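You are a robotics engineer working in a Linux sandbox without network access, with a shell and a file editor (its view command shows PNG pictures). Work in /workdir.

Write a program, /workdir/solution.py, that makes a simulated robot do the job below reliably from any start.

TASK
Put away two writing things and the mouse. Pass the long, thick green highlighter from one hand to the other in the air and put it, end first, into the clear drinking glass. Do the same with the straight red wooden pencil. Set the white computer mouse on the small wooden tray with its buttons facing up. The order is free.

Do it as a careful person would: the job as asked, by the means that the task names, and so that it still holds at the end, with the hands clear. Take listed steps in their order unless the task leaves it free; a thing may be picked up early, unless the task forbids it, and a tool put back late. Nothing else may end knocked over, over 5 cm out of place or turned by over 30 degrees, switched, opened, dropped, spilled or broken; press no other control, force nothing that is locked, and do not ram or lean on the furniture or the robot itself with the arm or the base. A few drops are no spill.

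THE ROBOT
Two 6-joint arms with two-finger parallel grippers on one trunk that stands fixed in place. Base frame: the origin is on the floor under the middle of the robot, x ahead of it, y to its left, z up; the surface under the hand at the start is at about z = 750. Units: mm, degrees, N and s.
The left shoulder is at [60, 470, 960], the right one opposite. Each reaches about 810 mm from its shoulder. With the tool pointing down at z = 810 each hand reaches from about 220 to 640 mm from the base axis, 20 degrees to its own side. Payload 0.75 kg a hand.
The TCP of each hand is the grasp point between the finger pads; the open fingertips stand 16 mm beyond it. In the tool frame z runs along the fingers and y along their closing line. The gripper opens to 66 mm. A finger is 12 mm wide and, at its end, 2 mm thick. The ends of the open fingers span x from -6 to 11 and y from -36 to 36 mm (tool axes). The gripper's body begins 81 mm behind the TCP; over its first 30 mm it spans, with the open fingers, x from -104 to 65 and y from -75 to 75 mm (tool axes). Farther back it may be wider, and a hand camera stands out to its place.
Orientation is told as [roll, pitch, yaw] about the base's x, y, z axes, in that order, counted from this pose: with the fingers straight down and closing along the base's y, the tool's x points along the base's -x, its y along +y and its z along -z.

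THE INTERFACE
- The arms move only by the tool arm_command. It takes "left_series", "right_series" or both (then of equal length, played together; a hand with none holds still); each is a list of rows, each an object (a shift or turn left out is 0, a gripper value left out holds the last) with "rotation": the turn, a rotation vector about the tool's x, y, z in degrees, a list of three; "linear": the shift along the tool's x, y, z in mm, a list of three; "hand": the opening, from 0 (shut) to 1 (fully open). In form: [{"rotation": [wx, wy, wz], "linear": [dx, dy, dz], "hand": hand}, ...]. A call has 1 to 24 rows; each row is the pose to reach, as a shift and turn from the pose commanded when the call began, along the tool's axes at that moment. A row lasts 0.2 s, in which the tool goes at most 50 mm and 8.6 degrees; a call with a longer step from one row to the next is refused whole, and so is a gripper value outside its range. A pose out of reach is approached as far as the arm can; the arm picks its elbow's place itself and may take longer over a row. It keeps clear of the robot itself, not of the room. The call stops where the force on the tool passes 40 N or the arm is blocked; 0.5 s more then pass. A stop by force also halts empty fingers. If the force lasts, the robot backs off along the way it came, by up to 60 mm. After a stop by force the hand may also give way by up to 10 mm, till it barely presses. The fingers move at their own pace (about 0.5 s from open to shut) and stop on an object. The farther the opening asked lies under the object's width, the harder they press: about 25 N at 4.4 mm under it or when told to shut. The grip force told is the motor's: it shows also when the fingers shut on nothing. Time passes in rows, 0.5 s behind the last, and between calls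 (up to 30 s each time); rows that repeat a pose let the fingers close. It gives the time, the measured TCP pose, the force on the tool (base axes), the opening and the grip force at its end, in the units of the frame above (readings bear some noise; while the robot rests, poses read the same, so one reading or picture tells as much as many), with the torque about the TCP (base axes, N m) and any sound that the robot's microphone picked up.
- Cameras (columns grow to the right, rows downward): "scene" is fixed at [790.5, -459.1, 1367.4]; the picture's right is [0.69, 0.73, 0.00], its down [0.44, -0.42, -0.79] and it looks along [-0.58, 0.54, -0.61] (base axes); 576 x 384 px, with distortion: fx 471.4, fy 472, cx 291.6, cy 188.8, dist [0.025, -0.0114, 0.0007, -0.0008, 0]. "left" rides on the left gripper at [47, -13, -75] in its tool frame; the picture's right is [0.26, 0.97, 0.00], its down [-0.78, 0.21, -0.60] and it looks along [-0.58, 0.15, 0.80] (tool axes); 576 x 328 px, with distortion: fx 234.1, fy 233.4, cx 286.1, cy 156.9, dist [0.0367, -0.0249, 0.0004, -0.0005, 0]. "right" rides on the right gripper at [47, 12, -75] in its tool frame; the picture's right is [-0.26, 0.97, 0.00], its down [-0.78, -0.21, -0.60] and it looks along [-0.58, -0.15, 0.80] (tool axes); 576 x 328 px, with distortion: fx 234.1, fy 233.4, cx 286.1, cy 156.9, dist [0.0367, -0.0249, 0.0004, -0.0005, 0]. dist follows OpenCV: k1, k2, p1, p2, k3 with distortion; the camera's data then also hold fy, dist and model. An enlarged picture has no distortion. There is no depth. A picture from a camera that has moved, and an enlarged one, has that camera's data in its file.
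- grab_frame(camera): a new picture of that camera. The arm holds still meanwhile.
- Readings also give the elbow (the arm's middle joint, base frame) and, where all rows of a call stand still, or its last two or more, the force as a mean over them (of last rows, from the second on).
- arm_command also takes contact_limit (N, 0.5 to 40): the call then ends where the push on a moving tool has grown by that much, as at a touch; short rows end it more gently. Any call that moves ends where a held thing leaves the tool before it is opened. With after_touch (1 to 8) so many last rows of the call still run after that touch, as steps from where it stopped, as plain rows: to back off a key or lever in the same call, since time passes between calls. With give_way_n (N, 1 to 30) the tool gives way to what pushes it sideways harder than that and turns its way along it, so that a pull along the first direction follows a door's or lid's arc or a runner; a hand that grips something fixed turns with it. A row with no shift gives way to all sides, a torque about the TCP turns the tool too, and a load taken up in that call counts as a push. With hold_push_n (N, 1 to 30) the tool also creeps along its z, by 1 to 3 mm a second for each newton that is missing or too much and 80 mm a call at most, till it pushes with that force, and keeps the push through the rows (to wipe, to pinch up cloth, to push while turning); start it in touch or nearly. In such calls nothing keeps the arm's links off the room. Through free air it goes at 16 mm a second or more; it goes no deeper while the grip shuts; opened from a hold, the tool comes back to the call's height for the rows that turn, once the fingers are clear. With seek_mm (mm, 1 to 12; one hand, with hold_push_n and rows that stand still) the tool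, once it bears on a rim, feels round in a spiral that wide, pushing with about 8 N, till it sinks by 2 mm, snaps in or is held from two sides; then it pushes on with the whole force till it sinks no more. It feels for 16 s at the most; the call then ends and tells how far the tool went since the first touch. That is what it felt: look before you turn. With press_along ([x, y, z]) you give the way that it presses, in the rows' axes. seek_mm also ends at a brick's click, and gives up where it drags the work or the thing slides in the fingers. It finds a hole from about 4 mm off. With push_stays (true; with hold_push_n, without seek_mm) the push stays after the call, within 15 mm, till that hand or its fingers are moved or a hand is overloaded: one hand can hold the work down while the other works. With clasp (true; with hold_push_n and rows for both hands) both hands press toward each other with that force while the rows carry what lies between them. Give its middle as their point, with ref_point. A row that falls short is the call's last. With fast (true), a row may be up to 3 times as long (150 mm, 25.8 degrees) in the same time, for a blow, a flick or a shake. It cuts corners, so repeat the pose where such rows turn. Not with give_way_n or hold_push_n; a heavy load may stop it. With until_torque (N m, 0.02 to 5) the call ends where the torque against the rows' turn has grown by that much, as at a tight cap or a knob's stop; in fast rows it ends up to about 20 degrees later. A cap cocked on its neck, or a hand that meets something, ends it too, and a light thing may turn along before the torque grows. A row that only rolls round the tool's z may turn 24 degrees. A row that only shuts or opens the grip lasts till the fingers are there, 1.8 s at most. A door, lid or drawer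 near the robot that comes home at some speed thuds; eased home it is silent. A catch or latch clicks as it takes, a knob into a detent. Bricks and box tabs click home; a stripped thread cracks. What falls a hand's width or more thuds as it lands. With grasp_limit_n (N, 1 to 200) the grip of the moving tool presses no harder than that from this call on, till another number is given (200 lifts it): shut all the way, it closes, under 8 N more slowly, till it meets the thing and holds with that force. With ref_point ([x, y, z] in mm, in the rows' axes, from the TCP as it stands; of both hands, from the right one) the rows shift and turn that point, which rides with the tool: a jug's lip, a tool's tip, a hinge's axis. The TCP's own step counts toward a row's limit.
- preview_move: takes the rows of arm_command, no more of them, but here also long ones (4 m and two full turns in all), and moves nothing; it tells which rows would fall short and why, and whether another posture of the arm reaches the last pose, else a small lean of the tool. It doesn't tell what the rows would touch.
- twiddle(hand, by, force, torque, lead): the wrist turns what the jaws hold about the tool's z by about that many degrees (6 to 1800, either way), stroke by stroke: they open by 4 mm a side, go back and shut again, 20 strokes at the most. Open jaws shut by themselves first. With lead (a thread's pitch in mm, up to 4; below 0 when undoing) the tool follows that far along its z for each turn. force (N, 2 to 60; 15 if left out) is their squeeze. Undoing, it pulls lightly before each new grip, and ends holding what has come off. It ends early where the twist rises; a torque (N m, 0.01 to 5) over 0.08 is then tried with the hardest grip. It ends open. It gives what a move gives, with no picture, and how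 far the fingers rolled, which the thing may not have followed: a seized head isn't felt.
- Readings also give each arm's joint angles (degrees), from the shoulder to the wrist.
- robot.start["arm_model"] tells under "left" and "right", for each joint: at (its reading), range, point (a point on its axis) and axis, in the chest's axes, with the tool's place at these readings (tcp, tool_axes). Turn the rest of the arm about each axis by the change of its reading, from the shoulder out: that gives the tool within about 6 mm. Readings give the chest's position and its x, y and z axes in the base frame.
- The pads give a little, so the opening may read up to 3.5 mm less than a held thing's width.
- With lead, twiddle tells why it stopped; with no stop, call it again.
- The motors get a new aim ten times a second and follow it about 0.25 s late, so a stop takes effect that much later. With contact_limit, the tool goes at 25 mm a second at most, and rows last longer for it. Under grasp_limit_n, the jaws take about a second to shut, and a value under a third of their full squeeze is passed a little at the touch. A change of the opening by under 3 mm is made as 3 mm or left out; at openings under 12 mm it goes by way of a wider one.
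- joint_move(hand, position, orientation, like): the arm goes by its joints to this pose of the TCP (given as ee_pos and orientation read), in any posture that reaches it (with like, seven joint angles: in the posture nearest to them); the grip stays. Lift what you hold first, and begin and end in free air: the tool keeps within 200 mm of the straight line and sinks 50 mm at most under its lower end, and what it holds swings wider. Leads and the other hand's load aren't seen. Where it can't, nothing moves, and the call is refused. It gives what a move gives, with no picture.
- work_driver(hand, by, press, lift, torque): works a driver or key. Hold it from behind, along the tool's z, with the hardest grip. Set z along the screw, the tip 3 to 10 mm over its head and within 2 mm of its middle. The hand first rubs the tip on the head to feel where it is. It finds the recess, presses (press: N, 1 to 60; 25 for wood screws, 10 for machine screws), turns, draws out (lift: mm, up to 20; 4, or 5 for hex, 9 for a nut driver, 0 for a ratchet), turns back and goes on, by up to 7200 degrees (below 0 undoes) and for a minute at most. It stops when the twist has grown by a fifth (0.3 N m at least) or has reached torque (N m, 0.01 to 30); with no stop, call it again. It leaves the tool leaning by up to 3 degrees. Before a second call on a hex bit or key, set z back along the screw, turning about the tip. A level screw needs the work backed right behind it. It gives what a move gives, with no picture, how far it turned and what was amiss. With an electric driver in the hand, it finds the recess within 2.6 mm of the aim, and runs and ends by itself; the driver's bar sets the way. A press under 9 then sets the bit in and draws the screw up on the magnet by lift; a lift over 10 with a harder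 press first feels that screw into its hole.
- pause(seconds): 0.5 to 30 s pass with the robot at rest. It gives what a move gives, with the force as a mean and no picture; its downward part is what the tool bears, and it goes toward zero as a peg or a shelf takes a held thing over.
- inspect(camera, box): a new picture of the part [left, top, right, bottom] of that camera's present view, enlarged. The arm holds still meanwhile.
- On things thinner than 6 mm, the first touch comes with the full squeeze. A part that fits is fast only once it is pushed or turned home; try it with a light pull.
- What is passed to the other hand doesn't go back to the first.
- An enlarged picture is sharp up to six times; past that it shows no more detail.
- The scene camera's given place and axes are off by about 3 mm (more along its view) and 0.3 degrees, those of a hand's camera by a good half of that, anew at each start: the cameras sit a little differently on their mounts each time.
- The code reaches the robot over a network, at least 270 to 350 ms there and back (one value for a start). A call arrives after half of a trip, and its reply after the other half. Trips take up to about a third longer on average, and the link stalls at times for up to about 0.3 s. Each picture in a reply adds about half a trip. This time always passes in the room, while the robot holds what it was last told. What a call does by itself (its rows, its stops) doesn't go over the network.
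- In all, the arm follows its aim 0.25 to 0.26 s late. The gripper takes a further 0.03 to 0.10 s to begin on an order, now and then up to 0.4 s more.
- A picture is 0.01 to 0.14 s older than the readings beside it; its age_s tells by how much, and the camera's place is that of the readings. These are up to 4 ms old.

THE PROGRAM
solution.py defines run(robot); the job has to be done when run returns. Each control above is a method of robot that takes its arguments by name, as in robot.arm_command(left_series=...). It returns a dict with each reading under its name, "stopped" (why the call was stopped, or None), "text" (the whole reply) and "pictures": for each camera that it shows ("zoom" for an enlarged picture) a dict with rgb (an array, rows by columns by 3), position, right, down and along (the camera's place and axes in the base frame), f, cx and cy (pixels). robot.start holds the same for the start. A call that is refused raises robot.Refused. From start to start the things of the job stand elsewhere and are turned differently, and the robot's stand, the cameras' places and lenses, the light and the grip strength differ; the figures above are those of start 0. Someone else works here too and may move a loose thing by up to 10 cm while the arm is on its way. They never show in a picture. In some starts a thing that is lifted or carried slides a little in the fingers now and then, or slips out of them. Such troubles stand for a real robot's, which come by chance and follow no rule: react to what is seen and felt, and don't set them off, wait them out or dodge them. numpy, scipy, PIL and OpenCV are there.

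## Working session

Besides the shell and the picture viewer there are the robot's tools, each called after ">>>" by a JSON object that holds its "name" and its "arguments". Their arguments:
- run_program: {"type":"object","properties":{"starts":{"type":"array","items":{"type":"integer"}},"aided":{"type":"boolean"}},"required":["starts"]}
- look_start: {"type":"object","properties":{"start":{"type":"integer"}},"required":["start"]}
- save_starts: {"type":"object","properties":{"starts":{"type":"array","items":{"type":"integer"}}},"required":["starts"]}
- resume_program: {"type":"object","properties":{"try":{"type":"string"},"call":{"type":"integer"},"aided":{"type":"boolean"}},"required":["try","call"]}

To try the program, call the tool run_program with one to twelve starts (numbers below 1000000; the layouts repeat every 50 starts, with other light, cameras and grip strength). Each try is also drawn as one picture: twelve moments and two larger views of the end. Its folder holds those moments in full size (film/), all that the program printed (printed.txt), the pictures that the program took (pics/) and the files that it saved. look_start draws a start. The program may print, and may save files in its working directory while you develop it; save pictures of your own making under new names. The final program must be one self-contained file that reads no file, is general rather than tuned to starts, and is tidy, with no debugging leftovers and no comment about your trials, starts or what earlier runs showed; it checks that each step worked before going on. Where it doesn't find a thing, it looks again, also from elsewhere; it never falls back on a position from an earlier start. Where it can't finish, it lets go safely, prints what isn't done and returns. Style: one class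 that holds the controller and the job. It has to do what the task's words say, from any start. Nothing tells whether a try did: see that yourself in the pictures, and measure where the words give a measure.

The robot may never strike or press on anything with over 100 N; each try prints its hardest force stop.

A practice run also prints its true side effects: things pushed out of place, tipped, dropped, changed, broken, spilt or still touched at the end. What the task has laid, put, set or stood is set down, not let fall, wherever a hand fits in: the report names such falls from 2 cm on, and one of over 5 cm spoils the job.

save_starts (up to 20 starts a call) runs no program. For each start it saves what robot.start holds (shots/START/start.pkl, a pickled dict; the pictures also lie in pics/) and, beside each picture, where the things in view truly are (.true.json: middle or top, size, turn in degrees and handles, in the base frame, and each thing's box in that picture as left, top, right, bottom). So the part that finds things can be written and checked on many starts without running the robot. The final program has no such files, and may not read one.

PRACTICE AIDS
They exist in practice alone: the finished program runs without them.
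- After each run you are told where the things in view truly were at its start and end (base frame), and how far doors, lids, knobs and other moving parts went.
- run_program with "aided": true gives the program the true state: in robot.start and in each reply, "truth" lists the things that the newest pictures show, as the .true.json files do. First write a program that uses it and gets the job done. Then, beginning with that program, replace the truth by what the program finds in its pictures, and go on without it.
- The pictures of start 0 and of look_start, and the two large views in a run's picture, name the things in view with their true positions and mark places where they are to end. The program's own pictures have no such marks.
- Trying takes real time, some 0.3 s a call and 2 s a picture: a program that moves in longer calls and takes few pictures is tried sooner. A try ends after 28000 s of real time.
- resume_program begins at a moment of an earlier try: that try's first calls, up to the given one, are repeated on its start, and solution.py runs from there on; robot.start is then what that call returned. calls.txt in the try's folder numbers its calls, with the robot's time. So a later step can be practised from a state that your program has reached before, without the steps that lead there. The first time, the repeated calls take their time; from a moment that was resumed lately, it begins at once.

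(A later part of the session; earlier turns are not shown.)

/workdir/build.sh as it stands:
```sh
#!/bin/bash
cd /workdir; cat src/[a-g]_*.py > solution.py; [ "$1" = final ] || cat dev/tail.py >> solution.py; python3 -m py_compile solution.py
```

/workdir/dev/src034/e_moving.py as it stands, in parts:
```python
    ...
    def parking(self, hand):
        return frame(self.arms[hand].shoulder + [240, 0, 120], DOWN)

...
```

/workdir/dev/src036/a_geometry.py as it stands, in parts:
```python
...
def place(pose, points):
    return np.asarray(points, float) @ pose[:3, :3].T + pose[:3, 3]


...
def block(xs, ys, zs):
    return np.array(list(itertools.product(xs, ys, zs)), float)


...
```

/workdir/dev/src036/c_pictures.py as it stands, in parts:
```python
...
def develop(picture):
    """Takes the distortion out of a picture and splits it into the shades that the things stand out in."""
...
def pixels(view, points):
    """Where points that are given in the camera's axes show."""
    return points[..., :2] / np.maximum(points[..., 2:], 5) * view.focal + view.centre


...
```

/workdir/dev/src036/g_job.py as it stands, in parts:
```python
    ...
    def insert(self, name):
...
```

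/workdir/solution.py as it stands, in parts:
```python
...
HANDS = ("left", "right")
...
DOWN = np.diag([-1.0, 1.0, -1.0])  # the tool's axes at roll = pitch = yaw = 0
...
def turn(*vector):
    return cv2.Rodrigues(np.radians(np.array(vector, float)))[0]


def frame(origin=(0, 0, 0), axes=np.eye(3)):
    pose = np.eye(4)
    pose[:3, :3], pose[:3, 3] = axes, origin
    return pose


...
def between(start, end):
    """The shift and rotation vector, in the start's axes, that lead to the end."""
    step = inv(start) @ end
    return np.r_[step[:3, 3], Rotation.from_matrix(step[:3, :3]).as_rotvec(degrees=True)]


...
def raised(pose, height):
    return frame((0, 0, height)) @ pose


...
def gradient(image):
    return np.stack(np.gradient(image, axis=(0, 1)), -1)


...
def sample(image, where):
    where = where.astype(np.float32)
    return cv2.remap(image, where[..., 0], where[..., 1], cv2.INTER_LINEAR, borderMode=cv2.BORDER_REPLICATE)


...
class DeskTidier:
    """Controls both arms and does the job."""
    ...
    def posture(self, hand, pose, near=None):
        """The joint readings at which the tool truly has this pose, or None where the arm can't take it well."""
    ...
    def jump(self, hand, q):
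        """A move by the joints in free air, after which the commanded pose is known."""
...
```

>>> {"name": "run_program", "arguments": {"starts": [30,31,32,33,34,35,36,37,38,39]}}

```text
start 30: the program ran to its end; ended at 430 s after 217 calls; force stops 0; side effects: none; picture: runs/037_start30/film.png
truly, at the start (base frame, mm): highlighter middle [366.0, 107.0, 758.0], turned 47.0 degrees; drinking glass middle [453.0, -80.0, 796.0], turned 103.0 degrees; pencil middle [338.0, 238.0, 754.0], turned -1.0 degrees; computer mouse middle [308.0, -62.0, 761.0], turned 132.0 degrees; wooden tray middle [375.0, -264.0, 756.0], turned 27.0 degrees; scroll wheel middle [287.0, -81.0, 763.0], turned to -0.0 degrees (shut 0.0, open 360.0); main mouse button middle [293.0, -94.0, 761.0], slid to -0.0 (shut 0.0, open 1.0); menu mouse button middle [275.0, -74.0, 761.0], slid to -0.0 (shut 0.0, open 1.0); cassette middle [565.0, 150.0, 756.0], turned -87.0 degrees; patch lead plug middle [531.0, 257.0, 755.0], turned -11.0 degrees; recorder stop key middle [605.0, 276.0, 806.0], slid to -0.0 (shut 0.0, open 3.0); recorder forward key middle [605.0, 303.0, 806.0], slid to -0.0 (shut 0.0, open 3.0); recorder rewind key middle [605.0, 330.0, 806.0], slid to -0.0 (shut 0.0, open 3.0); recorder play key middle [605.0, 357.0, 806.0], slid to -0.0 (shut 0.0, open 3.0); patch lead middle [543.0, 379.0, 753.0]; microphone plug middle [676.0, 175.0, 756.0], turned -90.0 degrees
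truly, at the end (base frame, mm): highlighter middle [468.0, -79.0, 819.0], turned 1.0 degrees; drinking glass middle [453.0, -80.0, 796.0], turned 103.0 degrees; pencil middle [429.0, -73.0, 832.0], turned 142.0 degrees; computer mouse middle [374.0, -261.0, 768.0], turned 117.0 degrees; wooden tray middle [374.0, -262.0, 756.0], turned 27.0 degrees; main mouse button middle [351.0, -288.0, 769.0], slid to -0.0 (shut 0.0, open 1.0); scroll wheel middle [349.0, -274.0, 771.0], turned to -0.0 degrees (shut 0.0, open 360.0); menu mouse button middle [339.0, -264.0, 769.0], slid to -0.0 (shut 0.0, open 1.0)
truly, parts that move: scroll wheel turns from 0 (shut) to 360 (open) degrees: -0 at the start, -0 to -0 on the way, -0 at the end; main mouse button slides from 0 (shut) to 1 (open) mm: -0 at the start, -0 to -0 on the way, -0 at the end; menu mouse button slides from 0 (shut) to 1 (open) mm: -0 at the start, -0 to -0 on the way, -0 at the end; recorder stop key slides from 0 (shut) to 3 (open) mm: -0 at the start, -0 to -0 on the way, -0 at the end; recorder forward key slides from 0 (shut) to 3 (open) mm: -0 at the start, -0 to -0 on the way, -0 at the end; recorder rewind key slides from 0 (shut) to 3 (open) mm: -0 at the start, -0 to -0 on the way, -0 at the end; recorder play key slides from 0 (shut) to 3 (open) mm: -0 at the start, -0 to -0 on the way, -0 at the end; recorder record key slides from 0 (shut) to 3 (open) mm: -0 at the start, -0 to -0 on the way, -0 at the end
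All three things are put away.

start 31: the program ran to its end; ended at 492 s after 246 calls; force stops 0; side effects: none; picture: runs/037_start31/film.png
truly, at the start (base frame, mm): highlighter middle [492.0, 99.0, 758.0], turned 42.0 degrees; drinking glass middle [526.0, -39.0, 796.0], turned -97.0 degrees; pencil middle [353.0, 233.0, 754.0], turned -117.0 degrees; computer mouse middle [425.0, -114.0, 761.0], turned -172.0 degrees; wooden tray middle [380.0, -246.0, 756.0], turned 23.0 degrees; menu mouse button middle [416.0, -148.0, 761.0], slid to -0.0 (shut 0.0, open 1.0); scroll wheel middle [429.0, -142.0, 763.0], turned to -0.0 degrees (shut 0.0, open 360.0); main mouse button middle [443.0, -145.0, 761.0], slid to -0.0 (shut 0.0, open 1.0); patch lead plug middle [581.0, 257.0, 755.0], turned -11.0 degrees; cassette middle [615.0, 150.0, 756.0], turned -87.0 degrees; recorder stop key middle [655.0, 276.0, 806.0], slid to -0.0 (shut 0.0, open 3.0); recorder forward key middle [655.0, 303.0, 806.0], slid to -0.0 (shut 0.0, open 3.0); recorder rewind key middle [655.0, 330.0, 806.0], slid to -0.0 (shut 0.0, open 3.0); recorder play key middle [655.0, 357.0, 806.0], slid to -0.0 (shut 0.0, open 3.0); patch lead middle [593.0, 379.0, 753.0]; recorder record key middle [655.0, 384.0, 806.0], slid to -0.0 (shut 0.0, open 3.0)
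truly, at the end (base frame, mm): highlighter middle [526.0, -54.0, 819.0], turned 84.0 degrees; drinking glass middle [526.0, -39.0, 796.0], turned -97.0 degrees; pencil middle [513.0, -59.0, 831.0], turned 77.0 degrees; computer mouse middle [379.0, -246.0, 768.0], turned -67.0 degrees; wooden tray middle [380.0, -245.0, 756.0], turned 23.0 degrees; menu mouse button middle [415.0, -245.0, 769.0], slid to -0.0 (shut 0.0, open 1.0); main mouse button middle [405.0, -221.0, 769.0], slid to -0.0 (shut 0.0, open 1.0); patch lead plug middle [597.0, 498.0, 755.0], turned -171.0 degrees
truly, parts that move: menu mouse button slides from 0 (shut) to 1 (open) mm: -0 at the start, -0 to -0 on the way, -0 at the end; scroll wheel turns from 0 (shut) to 360 (open) degrees: -0 at the start, -0 to -0 on the way, -0 at the end; main mouse button slides from 0 (shut) to 1 (open) mm: -0 at the start, -0 to -0 on the way, -0 at the end; recorder stop key slides from 0 (shut) to 3 (open) mm: -0 at the start, -0 to -0 on the way, -0 at the end; recorder forward key slides from 0 (shut) to 3 (open) mm: -0 at the start, -0 to -0 on the way, -0 at the end; recorder rewind key slides from 0 (shut) to 3 (open) mm: -0 at the start, -0 to -0 on the way, -0 at the end; recorder play key slides from 0 (shut) to 3 (open) mm: -0 at the start, -0 to -0 on the way, -0 at the end; recorder record key slides from 0 (shut) to 3 (open) mm: -0 at the start, -0 to -0 on the way, -0 at the end
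the highlighter has left the left hand
All three things are put away.

start 32: the program ran to its end; ended at 440 s after 222 calls; force stops 0; side effects: none; picture: runs/037_start32/film.png
truly, at the start (base frame, mm): highlighter middle [495.0, 117.0, 758.0], turned 85.0 degrees; drinking glass middle [490.0, -52.0, 796.0], turned 140.0 degrees; pencil middle [419.0, 243.0, 754.0], turned -78.0 degrees; computer mouse middle [340.0, 70.0, 761.0], turned 128.0 degrees; wooden tray middle [323.0, -232.0, 756.0], turned 74.0 degrees; scroll wheel middle [318.0, 53.0, 763.0], turned to -0.0 degrees (shut 0.0, open 360.0); menu mouse button middle [306.0, 60.0, 761.0], slid to -0.0 (shut 0.0, open 1.0); main mouse button middle [323.0, 39.0, 761.0], slid to -0.0 (shut 0.0, open 1.0); cassette middle [565.0, 150.0, 756.0], turned -87.0 degrees; patch lead plug middle [531.0, 257.0, 755.0], turned -11.0 degrees; recorder stop key middle [605.0, 276.0, 806.0], slid to -0.0 (shut 0.0, open 3.0); recorder forward key middle [605.0, 303.0, 806.0], slid to -0.0 (shut 0.0, open 3.0); recorder rewind key middle [605.0, 330.0, 806.0], slid to -0.0 (shut 0.0, open 3.0); recorder play key middle [605.0, 357.0, 806.0], slid to -0.0 (shut 0.0, open 3.0); patch lead middle [543.0, 379.0, 753.0]; recorder record key middle [605.0, 384.0, 806.0], slid to -0.0 (shut 0.0, open 3.0)
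truly, at the end (base frame, mm): highlighter middle [504.0, -59.0, 819.0], turned 145.0 degrees; drinking glass middle [490.0, -52.0, 796.0], turned 140.0 degrees; pencil middle [503.0, -73.0, 832.0], turned -37.0 degrees; computer mouse middle [325.0, -231.0, 768.0], turned 165.0 degrees; wooden tray middle [324.0, -232.0, 756.0], turned 74.0 degrees; main mouse button middle [329.0, -267.0, 769.0], slid to -0.0 (shut 0.0, open 1.0); scroll wheel middle [317.0, -259.0, 771.0], turned to -0.0 degrees (shut 0.0, open 360.0); menu mouse button middle [303.0, -260.0, 769.0], slid to -0.0 (shut 0.0, open 1.0); patch lead middle [543.0, 379.0, 753.0]; recorder forward key middle [605.0, 303.0, 806.0], slid to -0.0 (shut 0.0, open 3.0)
truly, parts that move: scroll wheel turns from 0 (shut) to 360 (open) degrees: -0 at the start, -0 to -0 on the way, -0 at the end; menu mouse button slides from 0 (shut) to 1 (open) mm: -0 at the start, -0 to -0 on the way, -0 at the end; main mouse button slides from 0 (shut) to 1 (open) mm: -0 at the start, -0 to -0 on the way, -0 at the end; recorder stop key slides from 0 (shut) to 3 (open) mm: -0 at the start, -0 to -0 on the way, -0 at the end; recorder forward key slides from 0 (shut) to 3 (open) mm: -0 at the start, -0 to -0 on the way, -0 at the end; recorder rewind key slides from 0 (shut) to 3 (open) mm: -0 at the start, -0 to -0 on the way, -0 at the end; recorder play key slides from 0 (shut) to 3 (open) mm: -0 at the start, -0 to -0 on the way, -0 at the end; recorder record key slides from 0 (shut) to 3 (open) mm: -0 at the start, -0 to -0 on the way, -0 at the end
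All three things are put away.

start 33: the program ran to its end; ended at 422 s after 208 calls; force stops 0; side effects: none; picture: runs/037_start33/film.png
truly, at the start (base frame, mm): highlighter middle [373.0, 260.0, 758.0], turned 64.0 degrees; drinking glass middle [463.0, -31.0, 796.0], turned -171.0 degrees; pencil middle [299.0, 260.0, 754.0], turned -80.0 degrees; computer mouse middle [280.0, -28.0, 761.0], turned 106.0 degrees; wooden tray middle [335.0, -150.0, 756.0], turned -2.0 degrees; main mouse button middle [252.0, -50.0, 761.0], slid to -0.0 (shut 0.0, open 1.0); menu mouse button middle [245.0, -24.0, 761.0], slid to -0.0 (shut 0.0, open 1.0); recorder stop key middle [555.0, 326.0, 806.0], slid to -0.0 (shut 0.0, open 3.0); cassette middle [515.0, 200.0, 756.0], turned -87.0 degrees; patch lead plug middle [481.0, 307.0, 755.0], turned -11.0 degrees; recorder forward key middle [555.0, 353.0, 806.0], slid to -0.0 (shut 0.0, open 3.0); recorder rewind key middle [555.0, 380.0, 806.0], slid to -0.0 (shut 0.0, open 3.0); recorder play key middle [555.0, 407.0, 806.0], slid to -0.0 (shut 0.0, open 3.0); sponge middle [540.0, -200.0, 766.0]; microphone plug middle [626.0, 225.0, 756.0], turned -90.0 degrees; patch lead middle [493.0, 429.0, 753.0]
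truly, at the end (base frame, mm): highlighter middle [463.0, -22.0, 816.0], turned 121.0 degrees; drinking glass middle [463.0, -31.0, 796.0], turned -171.0 degrees; pencil middle [476.0, -52.0, 832.0], turned -40.0 degrees; computer mouse middle [335.0, -151.0, 768.0], turned 87.0 degrees; wooden tray middle [335.0, -151.0, 756.0], turned -2.0 degrees; recorder stop key middle [555.0, 326.0, 806.0], slid to -0.0 (shut 0.0, open 3.0); recorder lid middle [627.0, 380.0, 808.0], turned to -0.0 degrees (shut 0.0, open 95.0); main mouse button middle [301.0, -163.0, 769.0], slid to -0.0 (shut 0.0, open 1.0); scroll wheel middle [307.0, -150.0, 771.0], turned to -0.0 degrees (shut 0.0, open 360.0)
truly, parts that move: main mouse button slides from 0 (shut) to 1 (open) mm: -0 at the start, -0 to -0 on the way, -0 at the end; menu mouse button slides from 0 (shut) to 1 (open) mm: -0 at the start, -0 to -0 on the way, -0 at the end; recorder stop key slides from 0 (shut) to 3 (open) mm: -0 at the start, -0 to -0 on the way, -0 at the end; recorder forward key slides from 0 (shut) to 3 (open) mm: -0 at the start, -0 to -0 on the way, -0 at the end; recorder rewind key slides from 0 (shut) to 3 (open) mm: -0 at the start, -0 to -0 on the way, -0 at the end; recorder play key slides from 0 (shut) to 3 (open) mm: -0 at the start, -0 to -0 on the way, -0 at the end; recorder lid turns from 0 (shut) to 95 (open) degrees: -0 at the start, -0 to -0 on the way, -0 at the end; scroll wheel turns from 0 (shut) to 360 (open) degrees: -0 at the start, -0 to -0 on the way, -0 at the end
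All three things are put away.

start 34: the program ran to its end; ended at 439 s after 223 calls; force stops 0; side effects: none; picture: runs/037_start34/film.png
truly, at the start (base frame, mm): highlighter middle [487.0, 335.0, 758.0], turned -98.0 degrees; drinking glass middle [479.0, -123.0, 796.0], turned 165.0 degrees; pencil middle [340.0, 139.0, 754.0], turned -42.0 degrees; computer mouse middle [489.0, 46.0, 761.0], turned -117.0 degrees; wooden tray middle [303.0, -174.0, 756.0], turned -69.0 degrees; main mouse button middle [524.0, 43.0, 761.0], slid to -0.0 (shut 0.0, open 1.0); menu mouse button middle [512.0, 19.0, 761.0], slid to -0.0 (shut 0.0, open 1.0); cassette middle [565.0, 200.0, 756.0], turned -87.0 degrees; patch lead plug middle [531.0, 307.0, 755.0], turned -11.0 degrees; recorder stop key middle [605.0, 326.0, 806.0], slid to -0.0 (shut 0.0, open 3.0); recorder forward key middle [605.0, 353.0, 806.0], slid to -0.0 (shut 0.0, open 3.0); recorder rewind key middle [605.0, 380.0, 806.0], slid to -0.0 (shut 0.0, open 3.0)
truly, at the end (base frame, mm): highlighter middle [493.0, -119.0, 819.0], turned 6.0 degrees; drinking glass middle [479.0, -123.0, 796.0], turned 165.0 degrees; pencil middle [455.0, -116.0, 832.0], turned 145.0 degrees; computer mouse middle [303.0, -172.0, 768.0], turned -159.0 degrees; wooden tray middle [302.0, -172.0, 756.0], turned -69.0 degrees; main mouse button middle [328.0, -198.0, 769.0], slid to -0.0 (shut 0.0, open 1.0); scroll wheel middle [314.0, -198.0, 771.0], turned to 0.0 degrees (shut 0.0, open 360.0); menu mouse button middle [303.0, -207.0, 770.0], slid to -0.0 (shut 0.0, open 1.0); sponge middle [590.0, -200.0, 766.0]; rechargeable battery middle [700.0, 10.0, 757.0], turned -90.0 degrees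; patch lead middle [543.0, 429.0, 753.0]; recorder record key middle [605.0, 434.0, 806.0], slid to -0.0 (shut 0.0, open 3.0); recorder play key middle [605.0, 407.0, 806.0], slid to -0.0 (shut 0.0, open 3.0); patch lead plug middle [547.0, 548.0, 755.0], turned -171.0 degrees; recorder rewind key middle [605.0, 380.0, 806.0], slid to -0.0 (shut 0.0, open 3.0); rechargeable battery middle [700.0, 40.0, 757.0], turned -90.0 degrees
truly, parts that move: main mouse button slides from 0 (shut) to 1 (open) mm: -0 at the start, -0 to -0 on the way, -0 at the end; menu mouse button slides from 0 (shut) to 1 (open) mm: -0 at the start, -0 to -0 on the way, -0 at the end; recorder stop key slides from 0 (shut) to 3 (open) mm: -0 at the start, -0 to -0 on the way, -0 at the end; recorder forward key slides from 0 (shut) to 3 (open) mm: -0 at the start, -0 to -0 on the way, -0 at the end; recorder rewind key slides from 0 (shut) to 3 (open) mm: -0 at the start, -0 to -0 on the way, -0 at the end; recorder record key slides from 0 (shut) to 3 (open) mm: -0 at the start, -0 to -0 on the way, -0 at the end; recorder play key slides from 0 (shut) to 3 (open) mm: -0 at the start, -0 to -0 on the way, -0 at the end; scroll wheel turns from 0 (shut) to 360 (open) degrees: -0 at the start, -0 to -0 on the way, 0 at the end
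All three things are put away.

start 35: the program ran to its end; ended at 439 s after 216 calls; force stops 0; side effects: none; picture: runs/037_start35/film.png
truly, at the start (base frame, mm): highlighter middle [484.0, 153.0, 758.0], turned 126.0 degrees; drinking glass middle [564.0, -120.0, 796.0], turned -68.0 degrees; pencil middle [374.0, 310.0, 754.0], turned -120.0 degrees; computer mouse middle [393.0, -105.0, 761.0], turned -134.0 degrees; wooden tray middle [393.0, -253.0, 756.0], turned -130.0 degrees; menu mouse button middle [407.0, -137.0, 761.0], slid to -0.0 (shut 0.0, open 1.0); main mouse button middle [426.0, -118.0, 761.0], slid to -0.0 (shut 0.0, open 1.0)
truly, at the end (base frame, mm): highlighter middle [551.0, -113.0, 819.0], turned -30.0 degrees; drinking glass middle [564.0, -120.0, 796.0], turned -68.0 degrees; pencil middle [578.0, -141.0, 833.0], turned -79.0 degrees; computer mouse middle [394.0, -255.0, 768.0], turned -41.0 degrees; wooden tray middle [394.0, -254.0, 756.0], turned -130.0 degrees; scroll wheel middle [413.0, -233.0, 771.0], turned to -0.0 degrees (shut 0.0, open 360.0); menu mouse button middle [426.0, -238.0, 770.0], slid to -0.0 (shut 0.0, open 1.0); main mouse button middle [406.0, -221.0, 768.0], slid to -0.0 (shut 0.0, open 1.0)
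truly, parts that move: menu mouse button slides from 0 (shut) to 1 (open) mm: -0 at the start, -0 to -0 on the way, -0 at the end; main mouse button slides from 0 (shut) to 1 (open) mm: -0 at the start, -0 to -0 on the way, -0 at the end; recorder stop key slides from 0 (shut) to 3 (open) mm: -0 at the start, -0 to -0 on the way, -0 at the end; recorder forward key slides from 0 (shut) to 3 (open) mm: -0 at the start, -0 to -0 on the way, -0 at the end; recorder rewind key slides from 0 (shut) to 3 (open) mm: -0 at the start, -0 to -0 on the way, -0 at the end; scroll wheel turns from 0 (shut) to 360 (open) degrees: -0 at the start, -0 to -0 on the way, -0 at the end; recorder play key slides from 0 (shut) to 3 (open) mm: -0 at the start, -0 to -0 on the way, -0 at the end; recorder record key slides from 0 (shut) to 3 (open) mm: -0 at the start, -0 to -0 on the way, -0 at the end
All three things are put away.

start 36: the program ran to its end; ended at 455 s after 222 calls; force stops 0; side effects: none; picture: runs/037_start36/film.png
truly, at the start (base frame, mm): highlighter middle [403.0, 191.0, 758.0], turned -14.0 degrees; drinking glass middle [458.0, -85.0, 796.0], turned 0.0 degrees; pencil middle [297.0, 288.0, 754.0], turned 6.0 degrees; computer mouse middle [262.0, 5.0, 761.0], turned -86.0 degrees; wooden tray middle [330.0, -215.0, 756.0], turned 103.0 degrees; menu mouse button middle [296.0, -6.0, 761.0], slid to -0.0 (shut 0.0, open 1.0); main mouse button middle [294.0, 21.0, 761.0], slid to -0.0 (shut 0.0, open 1.0); recorder stop key middle [555.0, 276.0, 806.0], slid to -0.0 (shut 0.0, open 3.0); patch lead plug middle [481.0, 257.0, 755.0], turned -11.0 degrees; recorder forward key middle [555.0, 303.0, 806.0], slid to -0.0 (shut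 0.0, open 3.0); recorder rewind key middle [555.0, 330.0, 806.0], slid to -0.0 (shut 0.0, open 3.0); cassette middle [515.0, 150.0, 756.0], turned -87.0 degrees; recorder play key middle [555.0, 357.0, 806.0], slid to -0.0 (shut 0.0, open 3.0); recorder record key middle [555.0, 384.0, 806.0], slid to -0.0 (shut 0.0, open 3.0); sponge middle [540.0, -250.0, 766.0]; patch lead middle [493.0, 379.0, 753.0]
truly, at the end (base frame, mm): highlighter middle [463.0, -78.0, 816.0], turned 50.0 degrees; drinking glass middle [458.0, -85.0, 796.0], turned 0.0 degrees; pencil middle [446.0, -108.0, 833.0], turned -141.0 degrees; computer mouse middle [330.0, -215.0, 768.0], turned 12.0 degrees; wooden tray middle [329.0, -215.0, 756.0], turned 103.0 degrees; recorder record key middle [555.0, 384.0, 806.0], slid to -0.0 (shut 0.0, open 3.0); recorder play key middle [555.0, 357.0, 806.0], slid to -0.0 (shut 0.0, open 3.0); patch lead middle [493.0, 379.0, 753.0]; recorder rewind key middle [555.0, 330.0, 806.0], slid to -0.0 (shut 0.0, open 3.0); recorder forward key middle [555.0, 303.0, 806.0], slid to -0.0 (shut 0.0, open 3.0); recorder stop key middle [555.0, 276.0, 806.0], slid to -0.0 (shut 0.0, open 3.0); scroll wheel middle [324.0, -188.0, 771.0], turned to -0.0 degrees (shut 0.0, open 360.0); main mouse button middle [310.0, -186.0, 770.0], slid to -0.0 (shut 0.0, open 1.0); patch lead plug middle [481.0, 257.0, 755.0], turned -11.0 degrees; menu mouse button middle [336.0, -180.0, 769.0], slid to -0.0 (shut 0.0, open 1.0)
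truly, parts that move: menu mouse button slides from 0 (shut) to 1 (open) mm: -0 at the start, -0 to -0 on the way, -0 at the end; main mouse button slides from 0 (shut) to 1 (open) mm: -0 at the start, -0 to -0 on the way, -0 at the end; recorder stop key slides from 0 (shut) to 3 (open) mm: -0 at the start, -0 to -0 on the way, -0 at the end; recorder forward key slides from 0 (shut) to 3 (open) mm: -0 at the start, -0 to -0 on the way, -0 at the end; recorder rewind key slides from 0 (shut) to 3 (open) mm: -0 at the start, -0 to -0 on the way, -0 at the end; recorder play key slides from 0 (shut) to 3 (open) mm: -0 at the start, -0 to -0 on the way, -0 at the end; recorder record key slides from 0 (shut) to 3 (open) mm: -0 at the start, -0 to -0 on the way, -0 at the end; recorder lid turns from 0 (shut) to 95 (open) degrees: -0 at the start, -0 to -0 on the way, -0 at the end
All three things are put away.

start 37: the program ran to its end; ended at 433 s after 218 calls; force stops 0; side effects: none; picture: runs/037_start37/film.png
truly, at the start (base frame, mm): highlighter middle [536.0, 198.0, 758.0], turned -80.0 degrees; drinking glass middle [507.0, -57.0, 796.0], turned 114.0 degrees; pencil middle [390.0, 357.0, 754.0], turned -175.0 degrees; computer mouse middle [419.0, 98.0, 761.0], turned -87.0 degrees; wooden tray middle [358.0, -52.0, 756.0], turned -65.0 degrees; menu mouse button middle [452.0, 86.0, 761.0], slid to -0.0 (shut 0.0, open 1.0); main mouse button middle [451.0, 113.0, 761.0], slid to -0.0 (shut 0.0, open 1.0); sponge middle [640.0, -200.0, 766.0]; patch lead plug middle [581.0, 307.0, 755.0], turned -11.0 degrees; recorder stop key middle [655.0, 326.0, 806.0], slid to -0.0 (shut 0.0, open 3.0); cassette middle [615.0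, 200.0, 756.0], turned -87.0 degrees
truly, at the end (base frame, mm): highlighter middle [499.0, -53.0, 816.0], turned 178.0 degrees; drinking glass middle [507.0, -57.0, 796.0], turned 114.0 degrees; pencil middle [484.0, -64.0, 831.0], turned -3.0 degrees; computer mouse middle [357.0, -52.0, 767.0], turned -156.0 degrees; wooden tray middle [357.0, -54.0, 756.0], turned -65.0 degrees; patch lead middle [593.0, 429.0, 753.0]; patch lead plug middle [597.0, 548.0, 755.0], turned -171.0 degrees
truly, parts that move: menu mouse button slides from 0 (shut) to 1 (open) mm: -0 at the start, -0 to -0 on the way, -0 at the end; main mouse button slides from 0 (shut) to 1 (open) mm: -0 at the start, -0 to -0 on the way, -0 at the end; recorder stop key slides from 0 (shut) to 3 (open) mm: -0 at the start, -0 to -0 on the way, -0 at the end; recorder record key slides from 0 (shut) to 3 (open) mm: -0 at the start, -0 to -0 on the way, -0 at the end; scroll wheel turns from 0 (shut) to 360 (open) degrees: -0 at the start, -0 to -0 on the way, -0 at the end; recorder forward key slides from 0 (shut) to 3 (open) mm: -0 at the start, -0 to -0 on the way, -0 at the end; recorder rewind key slides from 0 (shut) to 3 (open) mm: -0 at the start, -0 to -0 on the way, -0 at the end; recorder play key slides from 0 (shut) to 3 (open) mm: -0 at the start, -0 to -0 on the way, -0 at the end
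All three things are put away.

start 38: the program ran to its end; ended at 434 s after 222 calls; force stops 0; side effects: none; picture: runs/037_start38/film.png
truly, at the start (base frame, mm): highlighter middle [362.0, 293.0, 758.0], turned 96.0 degrees; drinking glass middle [412.0, -175.0, 796.0], turned 17.0 degrees; pencil middle [309.0, 106.0, 754.0], turned 106.0 degrees; computer mouse middle [226.0, 31.0, 761.0], turned -7.0 degrees; wooden tray middle [287.0, -134.0, 756.0], turned 2.0 degrees; menu mouse button middle [243.0, 62.0, 761.0], slid to -0.0 (shut 0.0, open 1.0); main mouse button middle [217.0, 65.0, 761.0], slid to -0.0 (shut 0.0, open 1.0); recorder stop key middle [555.0, 276.0, 806.0], slid to -0.0 (shut 0.0, open 3.0); patch lead plug middle [481.0, 257.0, 755.0], turned -11.0 degrees; recorder forward key middle [555.0, 303.0, 806.0], slid to -0.0 (shut 0.0, open 3.0); sponge middle [540.0, -250.0, 766.0]; cassette middle [515.0, 150.0, 756.0], turned -87.0 degrees; recorder rewind key middle [555.0, 330.0, 806.0], slid to -0.0 (shut 0.0, open 3.0); recorder play key middle [555.0, 357.0, 806.0], slid to -0.0 (shut 0.0, open 3.0)
truly, at the end (base frame, mm): highlighter middle [410.0, -166.0, 816.0], turned 126.0 degrees; drinking glass middle [412.0, -175.0, 796.0], turned 17.0 degrees; pencil middle [387.0, -169.0, 833.0], turned -44.0 degrees; computer mouse middle [226.0, 31.0, 761.0], turned -7.0 degrees; wooden tray middle [287.0, -134.0, 756.0], turned 2.0 degrees; sponge middle [540.0, -250.0, 766.0]; patch lead plug middle [497.0, 498.0, 755.0], turned -171.0 degrees; menu mouse button middle [243.0, 62.0, 761.0], slid to -0.0 (shut 0.0, open 1.0); patch lead middle [493.0, 379.0, 753.0]; scroll wheel middle [229.0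, 59.0, 763.0], turned to -0.0 degrees (shut 0.0, open 360.0); recorder rewind key middle [555.0, 330.0, 806.0], slid to -0.0 (shut 0.0, open 3.0); main mouse button middle [217.0, 65.0, 761.0], slid to -0.0 (shut 0.0, open 1.0); recorder forward key middle [555.0, 303.0, 806.0], slid to -0.0 (shut 0.0, open 3.0); usb stick middle [521.0, 583.0, 754.0], turned -70.0 degrees; recorder stop key middle [555.0, 276.0, 806.0], slid to -0.0 (shut 0.0, open 3.0); rechargeable battery middle [650.0, -40.0, 757.0], turned -90.0 degrees
truly, parts that move: menu mouse button slides from 0 (shut) to 1 (open) mm: -0 at the start, -0 to -0 on the way, -0 at the end; main mouse button slides from 0 (shut) to 1 (open) mm: -0 at the start, -0 to -0 on the way, -0 at the end; recorder stop key slides from 0 (shut) to 3 (open) mm: -0 at the start, -0 to -0 on the way, -0 at the end; recorder forward key slides from 0 (shut) to 3 (open) mm: -0 at the start, -0 to -0 on the way, -0 at the end; recorder rewind key slides from 0 (shut) to 3 (open) mm: -0 at the start, -0 to -0 on the way, -0 at the end; recorder play key slides from 0 (shut) to 3 (open) mm: -0 at the start, -0 to -0 on the way, -0 at the end; recorder record key slides from 0 (shut) to 3 (open) mm: -0 at the start, -0 to -0 on the way, -0 at the end; recorder lid turns from 0 (shut) to 95 (open) degrees: -0 at the start, -0 to -0 on the way, -0 at the end
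the mouse can't be grasped where it lies
the mouse can't be grasped where it lies
the mouse can't be grasped where it lies
the mouse can't be grasped where it lies
the mouse can't be grasped where it lies
the mouse can't be grasped where it lies
the mouse can't be grasped where it lies
the mouse can't be grasped where it lies
the mouse can't be grasped where it lies
the mouse can't be grasped where it lies
the mouse can't be grasped where it lies
the mouse can't be grasped where it lies
the mouse can't be grasped where it lies
the mouse can't be grasped where it lies
Not done: mouse

start 39: the program ran to its end; ended at 426 s after 219 calls; force stops 0; side effects: none; picture: runs/037_start39/film.png
truly, at the start (base frame, mm): highlighter middle [548.0, 76.0, 758.0], turned -93.0 degrees; drinking glass middle [540.0, -67.0, 796.0], turned -46.0 degrees; pencil middle [489.0, 261.0, 754.0], turned -42.0 degrees; computer mouse middle [391.0, -122.0, 761.0], turned -95.0 degrees; wooden tray middle [479.0, -250.0, 756.0], turned 128.0 degrees; main mouse button middle [425.0, -112.0, 761.0], slid to -0.0 (shut 0.0, open 1.0); menu mouse button middle [422.0, -138.0, 761.0], slid to -0.0 (shut 0.0, open 1.0)
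truly, at the end (base frame, mm): highlighter middle [540.0, -82.0, 819.0], turned -94.0 degrees; drinking glass middle [540.0, -67.0, 796.0], turned -46.0 degrees; pencil middle [528.0, -89.0, 833.0], turned -94.0 degrees; computer mouse middle [483.0, -248.0, 768.0], turned 37.0 degrees; wooden tray middle [481.0, -249.0, 756.0], turned 128.0 degrees; main mouse button middle [453.0, -230.0, 769.0], slid to -0.0 (shut 0.0, open 1.0); scroll wheel middle [466.0, -226.0, 771.0], turned to -0.0 degrees (shut 0.0, open 360.0); patch lead middle [593.0, 379.0, 753.0]; menu mouse button middle [474.0, -214.0, 768.0], slid to -0.0 (shut 0.0, open 1.0)
truly, parts that move: main mouse button slides from 0 (shut) to 1 (open) mm: -0 at the start, -0 to -0 on the way, -0 at the end; menu mouse button slides from 0 (shut) to 1 (open) mm: -0 at the start, -0 to -0 on the way, -0 at the end; recorder stop key slides from 0 (shut) to 3 (open) mm: -0 at the start, -0 to -0 on the way, -0 at the end; recorder forward key slides from 0 (shut) to 3 (open) mm: -0 at the start, -0 to -0 on the way, -0 at the end; recorder rewind key slides from 0 (shut) to 3 (open) mm: -0 at the start, -0 to -0 on the way, -0 at the end; recorder play key slides from 0 (shut) to 3 (open) mm: -0 at the start, -0 to -0 on the way, -0 at the end; scroll wheel turns from 0 (shut) to 360 (open) degrees: -0 at the start, -0 to -0 on the way, -0 at the end; recorder record key slides from 0 (shut) to 3 (open) mm: -0 at the start, -0 to -0 on the way, -0 at the end
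All three things are put away.
```

>>> {"name": "look_start", "arguments": {"start": 38}}

```text
time: 0.0
left_ee_pos: [300.8, 187.9, 1130.2]
left_orientation: [0.5, 0.4, 0.0]
left_ft_force: [-1.1, -0.7, 0.8]
left_torque: [0.09, 0.02, 0.02]
left_grip_width: 66.1
left_grip_force: 0.1
left_joint angles: [49.5, 4.5, 0.0, 70.9, 0.0, 105.2, 49.4]
left_elbow: [114.1, 407.0, 1254.1]
right_ee_pos: [269.7, -106.8, 1071.9]
right_orientation: [-0.5, 0.3, 0.1]
right_ft_force: [-0.2, -0.5, 0.7]
right_torque: [-0.08, 0.06, 0.02]
right_grip_width: 66.1
right_grip_force: 0.0
right_joint angles: [60.0, 12.5, 0.0, 71.4, 0.1, 96.7, 59.8]
right_elbow: [122.2, -362.9, 1240.3]
chest position: [-0.1, -0.1, 960.2]
chest axes: [[1.0, 0.0, 0.0], [0.0, 1.0, 0.0], [0.0, 0.0, 1.0]]
pictures: runs/038_start38/pics/000_scene.png, runs/038_start38/pics/000_right.png, runs/038_start38/pics/000_left.png
```

>>> {"name": "save_starts", "arguments": {"starts": [30,31,32,33,34,35,36,37,38,39]}}

```text
shots/30: start.pkl, pics/000_scene.true.json, pics/000_right.true.json, pics/000_left.true.json
shots/31: start.pkl, pics/000_scene.true.json, pics/000_right.true.json, pics/000_left.true.json
shots/32: start.pkl, pics/000_scene.true.json, pics/000_right.true.json, pics/000_left.true.json
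shots/33: start.pkl, pics/000_scene.true.json, pics/000_right.true.json, pics/000_left.true.json
shots/34: start.pkl, pics/000_scene.true.json, pics/000_right.true.json, pics/000_left.true.json
shots/35: start.pkl, pics/000_scene.true.json, pics/000_right.true.json, pics/000_left.true.json
shots/36: start.pkl, pics/000_scene.true.json, pics/000_right.true.json, pics/000_left.true.json
shots/37: start.pkl, pics/000_scene.true.json, pics/000_right.true.json, pics/000_left.true.json
shots/38: start.pkl, pics/000_scene.true.json, pics/000_right.true.json, pics/000_left.true.json
shots/39: start.pkl, pics/000_scene.true.json, pics/000_right.true.json, pics/000_left.true.json
```

```bash
cd /workdir; python dev/s.py 037 2>&1 | grep -v "adopt.*False\|can't be grasped" | cut -c1-200 | head -60; grep -l "TRUNK" dev/*.py dev/src0*/* | head -20; grep -h "^TRUNK" dev/src0*/*.py dev/*.py | sort | uniq
```

```text
== 037_start30
[194 382s] slid penc [-3.4  0.6  0.5] 1 deg
[194 382s] slid penc [3.8 0.2 0.7] -1 deg
== 037_start31
[96 201s] STOP stopped in row 7 (left hand): the held thing left the tool; the commanded pose is now the measured one
[96 201s]   !! send ['left'] the highlighter has left the left hand
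[98 206s] slide left [497.4 101.9 883.2] miss [ 3.  -1.4 16.1] [-1.9 -0.4  0.2] q [ 38  53  36   7  92 -83] w 11.9 F [-4.5, 3.1, -8.7] cpu 0.0
[115 243s] slide left [490.7 107.7 763.5] miss [ 3.  -1.8  4.1] [-0.8 -0.  -0.1] q [ 41  57  54  -2  70 -83] w 31.5 F [-21.8, 20.1, 8.3] cpu 0.0
[124 257s] slid high [1.8 0.1 0.4] -6 deg
== 037_start32
[90 188s] slide left [501.8 138.1 763.5] miss [-0.4 -1.   4.2] [-0.2 -0.2  0.4] q [ 38  54  59  -2  67 -58] w 31.2 F [-1.1, 1.0, 13.2] cpu 0.0
== 037_start33
[190 385s] slid penc [1.5 0.2 3.1] 0 deg
== 037_start34
== 037_start35
[102 214s] slid high [-3.6  0.  -0.1] -1 deg
[128 269s] slid high [-2.7 -0.3  3.2] 1 deg
[170 346s] slid penc [-1.8  0.1  5.3] -2 deg
[195 395s] slid penc [-1.3  0.2 -4.1] -0 deg
== 037_start36
== 037_start37
== 037_start38
[84 170s] slid high [-3.7  0.   1.1] -1 deg
[84 170s] slid high [ 3.2 -0.2 -0.5] 1 deg
== 037_start39
[100 204s] slid high [-3.1 -0.2  0.9] 4 deg
dev/src034/b_shapes.py
dev/src034/e_moving.py
dev/src036/b_shapes.py
dev/src036/e_moving.py
TRUNK = np.vstack([block([172], range(-600, 601, 20), (800, 830, 858)), block((100, 135), range(-330, 331, 30), [858])])
```

View /workdir/runs/038_start38/pics/000_scene.png

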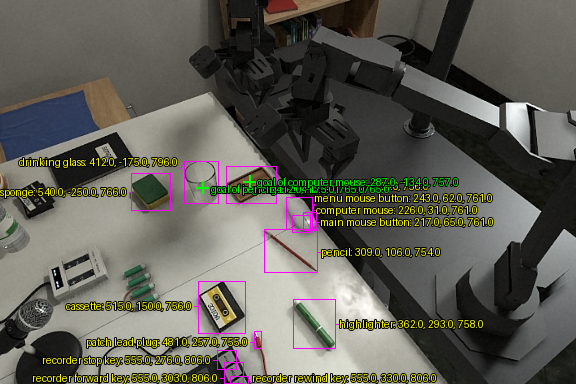

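```bash
cd /workdir; cat dev/edge.py | head -40; cat dev/tedge.py | head -30; cat dev/ortho.py | head -30; grep -n "TRUNK\|172\|858" dev/src032/*.py dev/src030/*.py | head
```

```text
from off import *
ims=[]
for S in range(30):
    T=truth(S); th={t['name']:t for c in('scene','left','right') for t in json.load(open(f'/workdir/shots/{S}/pics/000_{c}.true.json'))['things']}
    st=pickle.load(open(f'/workdir/shots/{S}/start.pkl','rb')); v=develop(st['pictures']['scene'])
    xs=np.arange(100,400,1.); P=block(xs,np.arange(-300,-100,10.),[TABLE]).reshape(len(xs),-1,3)
    prof=np.median(sample(v.shades['light'],pixels(v,place(inv(v.pose),P))),1)
    e=xs[np.argmax(np.gradient(gaussian_filter1d(prof,2)))]
    print(S,'edge',e,{k[:4]:th[k]['centre'][:2] for k in('sponge','cassette') if k in th},'minx',int(min(place(T[k],THINGS[k].cloud)[:,0].min() for k in T)),'glass',T['glass'][:2,3])
exec(open('dev/caltest.py').read().split("def make")[0])
for d in sorted(glob.glob('shots/*'),key=lambda d:int(d[6:])):
    st=pickle.load(open(d+'/start.pkl','rb')); v=develop(st['pictures']['scene'])
    T=json.load(open(glob.glob(d+'/pics/*scene.true.json')[0])); T=T if isinstance(T,list) else T.get('things',T)
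    P={t['name']:t.get('centre') or t.get('middle') for t in T}
    xs=np.arange(120,420,4); ys=np.arange(-350,351,20)
    w=pixels(v,place(inv(v.pose),block(xs,ys,[TABLE])).reshape(len(xs),len(ys),3))
    light=sample(v.shades['light'],w); prof=np.percentile(light,70,axis=1)
    j=np.argmax(prof[3:]-prof[:-3]); e=xs[j]+6
    names=['highlighter','pencil','drinking glass','computer mouse','wooden tray']
    X=[P[n][0] for n in names if n in P]
    print(d,'edge',e,'step %.2f %.2f'%(prof[j],prof[j+3]),'mean-edge %.0f min %.0f max %.0f'%(np.mean(X)-e,min(X)-e,max(X)-e),{n[:6]:round(P[n][0]-e) for n in ('sponge','cassette','recorder stop key') if n in P})
import sys; sys.path.insert(0,'/workdir/dev')
from base import *
from mont import mont
log=pickle.load(open('runs/003_start0/log.pkl','rb'))
def ortho(pic,c,yaw,L,W,s=5):
    a=np.radians(yaw); ex=np.array([np.cos(a),np.sin(a),0]); ey=np.array([np.sin(a),-np.cos(a),0])
    u,v=np.meshgrid((np.arange(L*s)-L*s/2)/s,(np.arange(W*s)-W*s/2)/s)
    P=np.array(c)+u[...,None]*ex+v[...,None]*ey
    uv=project(pic,P.reshape(-1,3)).reshape(*u.shape,2).astype(np.float32)
    im=cv2.remap(pic['rgb'],uv[...,0],uv[...,1],cv2.INTER_CUBIC)[:,:,::-1].copy()
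    for k in range(-100,101,10):
        cv2.line(im,(int(L*s/2+k*s),0),(int(L*s/2+k*s),14 if k%50==0 else 7),(255,0,0),1)
        cv2.line(im,(0,int(W*s/2+k*s)),(14 if k%50==0 else 7,int(W*s/2+k*s)),(255,0,0),1)
    return im
Z=[r['pictures']['zoom'] for t,r in log[1:6]]
ims=[ortho(Z[0],(488,143,758.5),-95,200,40),ortho(Z[1],(346,182,754),11,200,40),ortho(Z[2],(486,5,842),0,200,100),ortho(Z[3],(313,28,760),134,200,100),ortho(Z[4],(390,-161,762),4,200,100)]
cv2.imwrite('dev/a.png',np.vstack(ims))
dev/src032/b_shapes.py:107:    block([172], range(-600, 601, 20), (800, 830, 858)),             # the front and the top of the robot's trunk
dev/src032/b_shapes.py:108:    block((100, 135), range(-330, 331, 30), [858])])
dev/src030/b_shapes.py:107:    block([172], range(-600, 601, 20), (800, 830, 858)),             # the front and the top of the robot's trunk
dev/src030/b_shapes.py:108:    block((100, 135), range(-330, 331, 30), [858])])
```

```bash
cd /workdir; cat > dev/trunk.py <<'E'
import sys,glob,json,pickle,numpy as np
exec(''.join(open(f).read() for f in sorted(glob.glob('src/[a-g]_*.py'))))
sys.path.insert(0,'dev')
def load(f):
    d=json.load(open(f+'.json')); d['rgb']=cv2.imread(f+'.png')[:,:,::-1]; return d
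ims=[]
for f in sys.argv[1:]:
    d=load(f); v=develop(d)
    im=d['rgb'][:,:,::-1]
    if d.get('dist'): im=cv2.undistort(np.ascontiguousarray(im),np.array([[v.focal[0],0,v.centre[0]],[0,v.focal[1],v.centre[1]],[0,0,1]]),np.array(d['dist']))
    im=(255*(im/255.)**0.45).astype(np.uint8); im=cv2.resize(im,None,fx=1.5,fy=1.5,interpolation=cv2.INTER_CUBIC)
    for (x,z),c in (((172,858),(0,0,255)),((172,800),(0,255,0)),((135,858),(255,0,0))):
        for p in pixels(v,place(inv(v.pose),block([x],range(-600,601,40),[z]))):
            cv2.circle(im,tuple(int(round(a)) for a in (p+.5)*1.5-.5),1,c,-1)
    ims.append(im)
H=max(i.shape[0] for i in ims); ims=[np.pad(i,((0,H-i.shape[0]),(0,0),(0,0))) for i in ims]
cv2.imwrite('/tmp/m.png',np.vstack([np.hstack(ims[i:i+2]) for i in range(0,len(ims),2)]))
E
python dev/trunk.py runs/035_start425/pics/000_scene runs/035_start378/pics/000_scene runs/035_start152/pics/000_scene runs/037_start38/pics/003_scene
```

```text
(no output)
```

View /tmp/m.png

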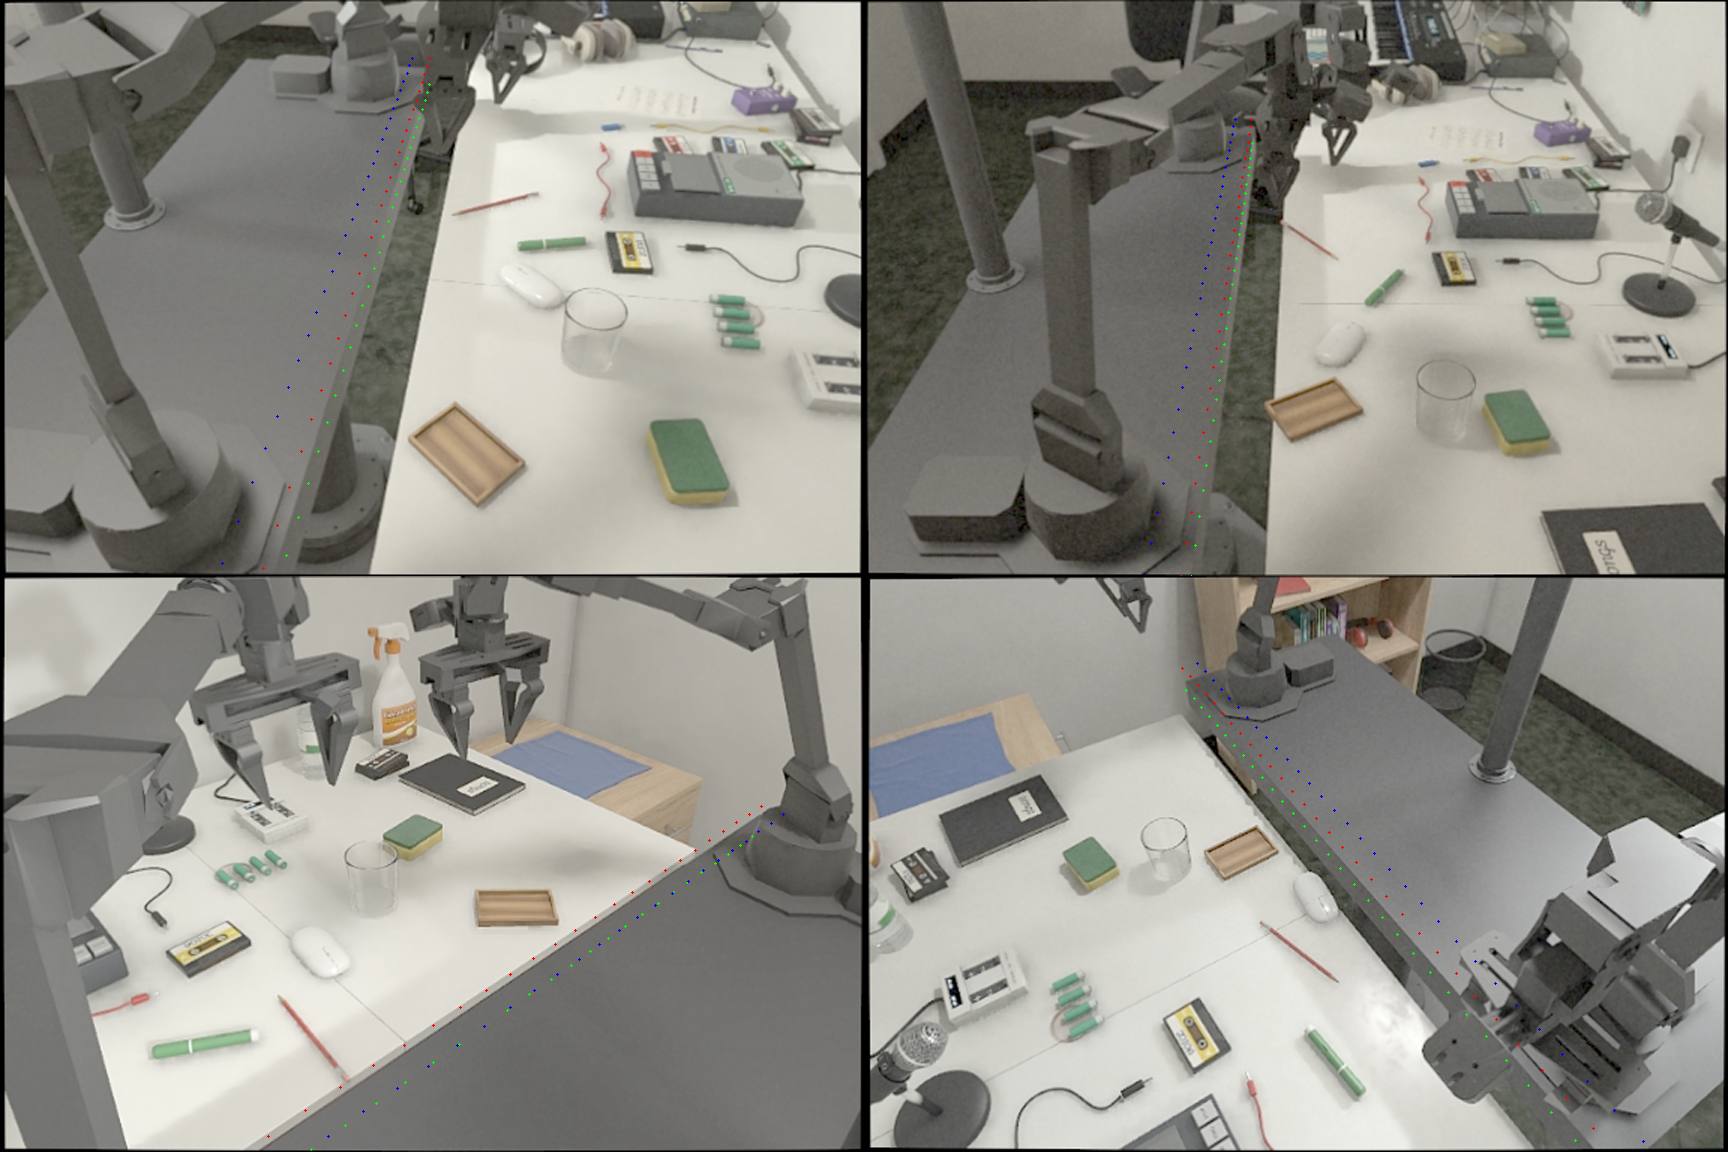

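```bash
cd /workdir; cat > dev/trunk2.py <<'E'
import sys,glob,json,pickle,numpy as np
exec(''.join(open(f).read() for f in sorted(glob.glob('src/[a-g]_*.py'))))
# edge strength over (x,z) candidates, summed over many scene views
xs,zs=np.arange(150,191,1.),np.arange(790,861,1.); ys=np.arange(-330,331,15.)
tot=np.zeros((len(xs),len(zs))); 
for f in glob.glob('runs/03[3-7]*/pics/003_scene.json'):
    d=json.load(open(f)); d['rgb']=cv2.imread(f[:-4]+'png')[:,:,::-1]; v=develop(d)
    g=np.float32(norm(gradient(v.shades['dark']),axis=-1))
    w=pixels(v,place(inv(v.pose),block(xs,zs,ys)[:,[0,2,1]])).reshape(-1,len(ys),2)
    s=np.median(sample(g,w),1).reshape(tot.shape); tot+=np.tanh(s/0.03)
from scipy.ndimage import maximum_filter
m=(tot==maximum_filter(tot,7))
for i,j in sorted(zip(*np.nonzero(m)),key=lambda ij:-tot[ij])[:5]: print(xs[i],zs[j],tot[i,j].round(1))
E
python dev/trunk2.py
./build.sh final; cat >> solution.py <<'E'

def run(robot):
    j=DeskTidier(robot)
    for h in HANDS: j.jump(h,j.posture(h,j.parking[h]))
    for hand,yaw in (('right',90),('left',90)):
        arm=j.arms[hand]
        j.jump(hand,j.posture(hand,frame((300,31,950),turn(0,0,yaw if hand=='right' else -yaw)@DOWN)))
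        for roll in (0,6,12):
          for x in (260,245,235,226,215,205):
            P=frame((x,31,766),turn(0,roll,0)@turn(0,0,yaw if hand=='right' else -yaw)@DOWN)
            rows=[between(arm.command,p) for p in (raised(P,120),raised(P,45),P)]
            r=robot.preview_move(**{hand+'_series':[{'linear':s[:3].tolist(),'rotation':s[3:].tolist()} for s in rows]})
            print(hand,roll,x,r['text'][:330].replace('\n',' | '))
        j.jump(hand,j.posture(hand,j.parking[hand]))
E
```

```text
178.0 835.0 39.4
190.0 790.0 33.4
190.0 815.0 28.8
190.0 822.0 28.1
160.0 791.0 26.4
```

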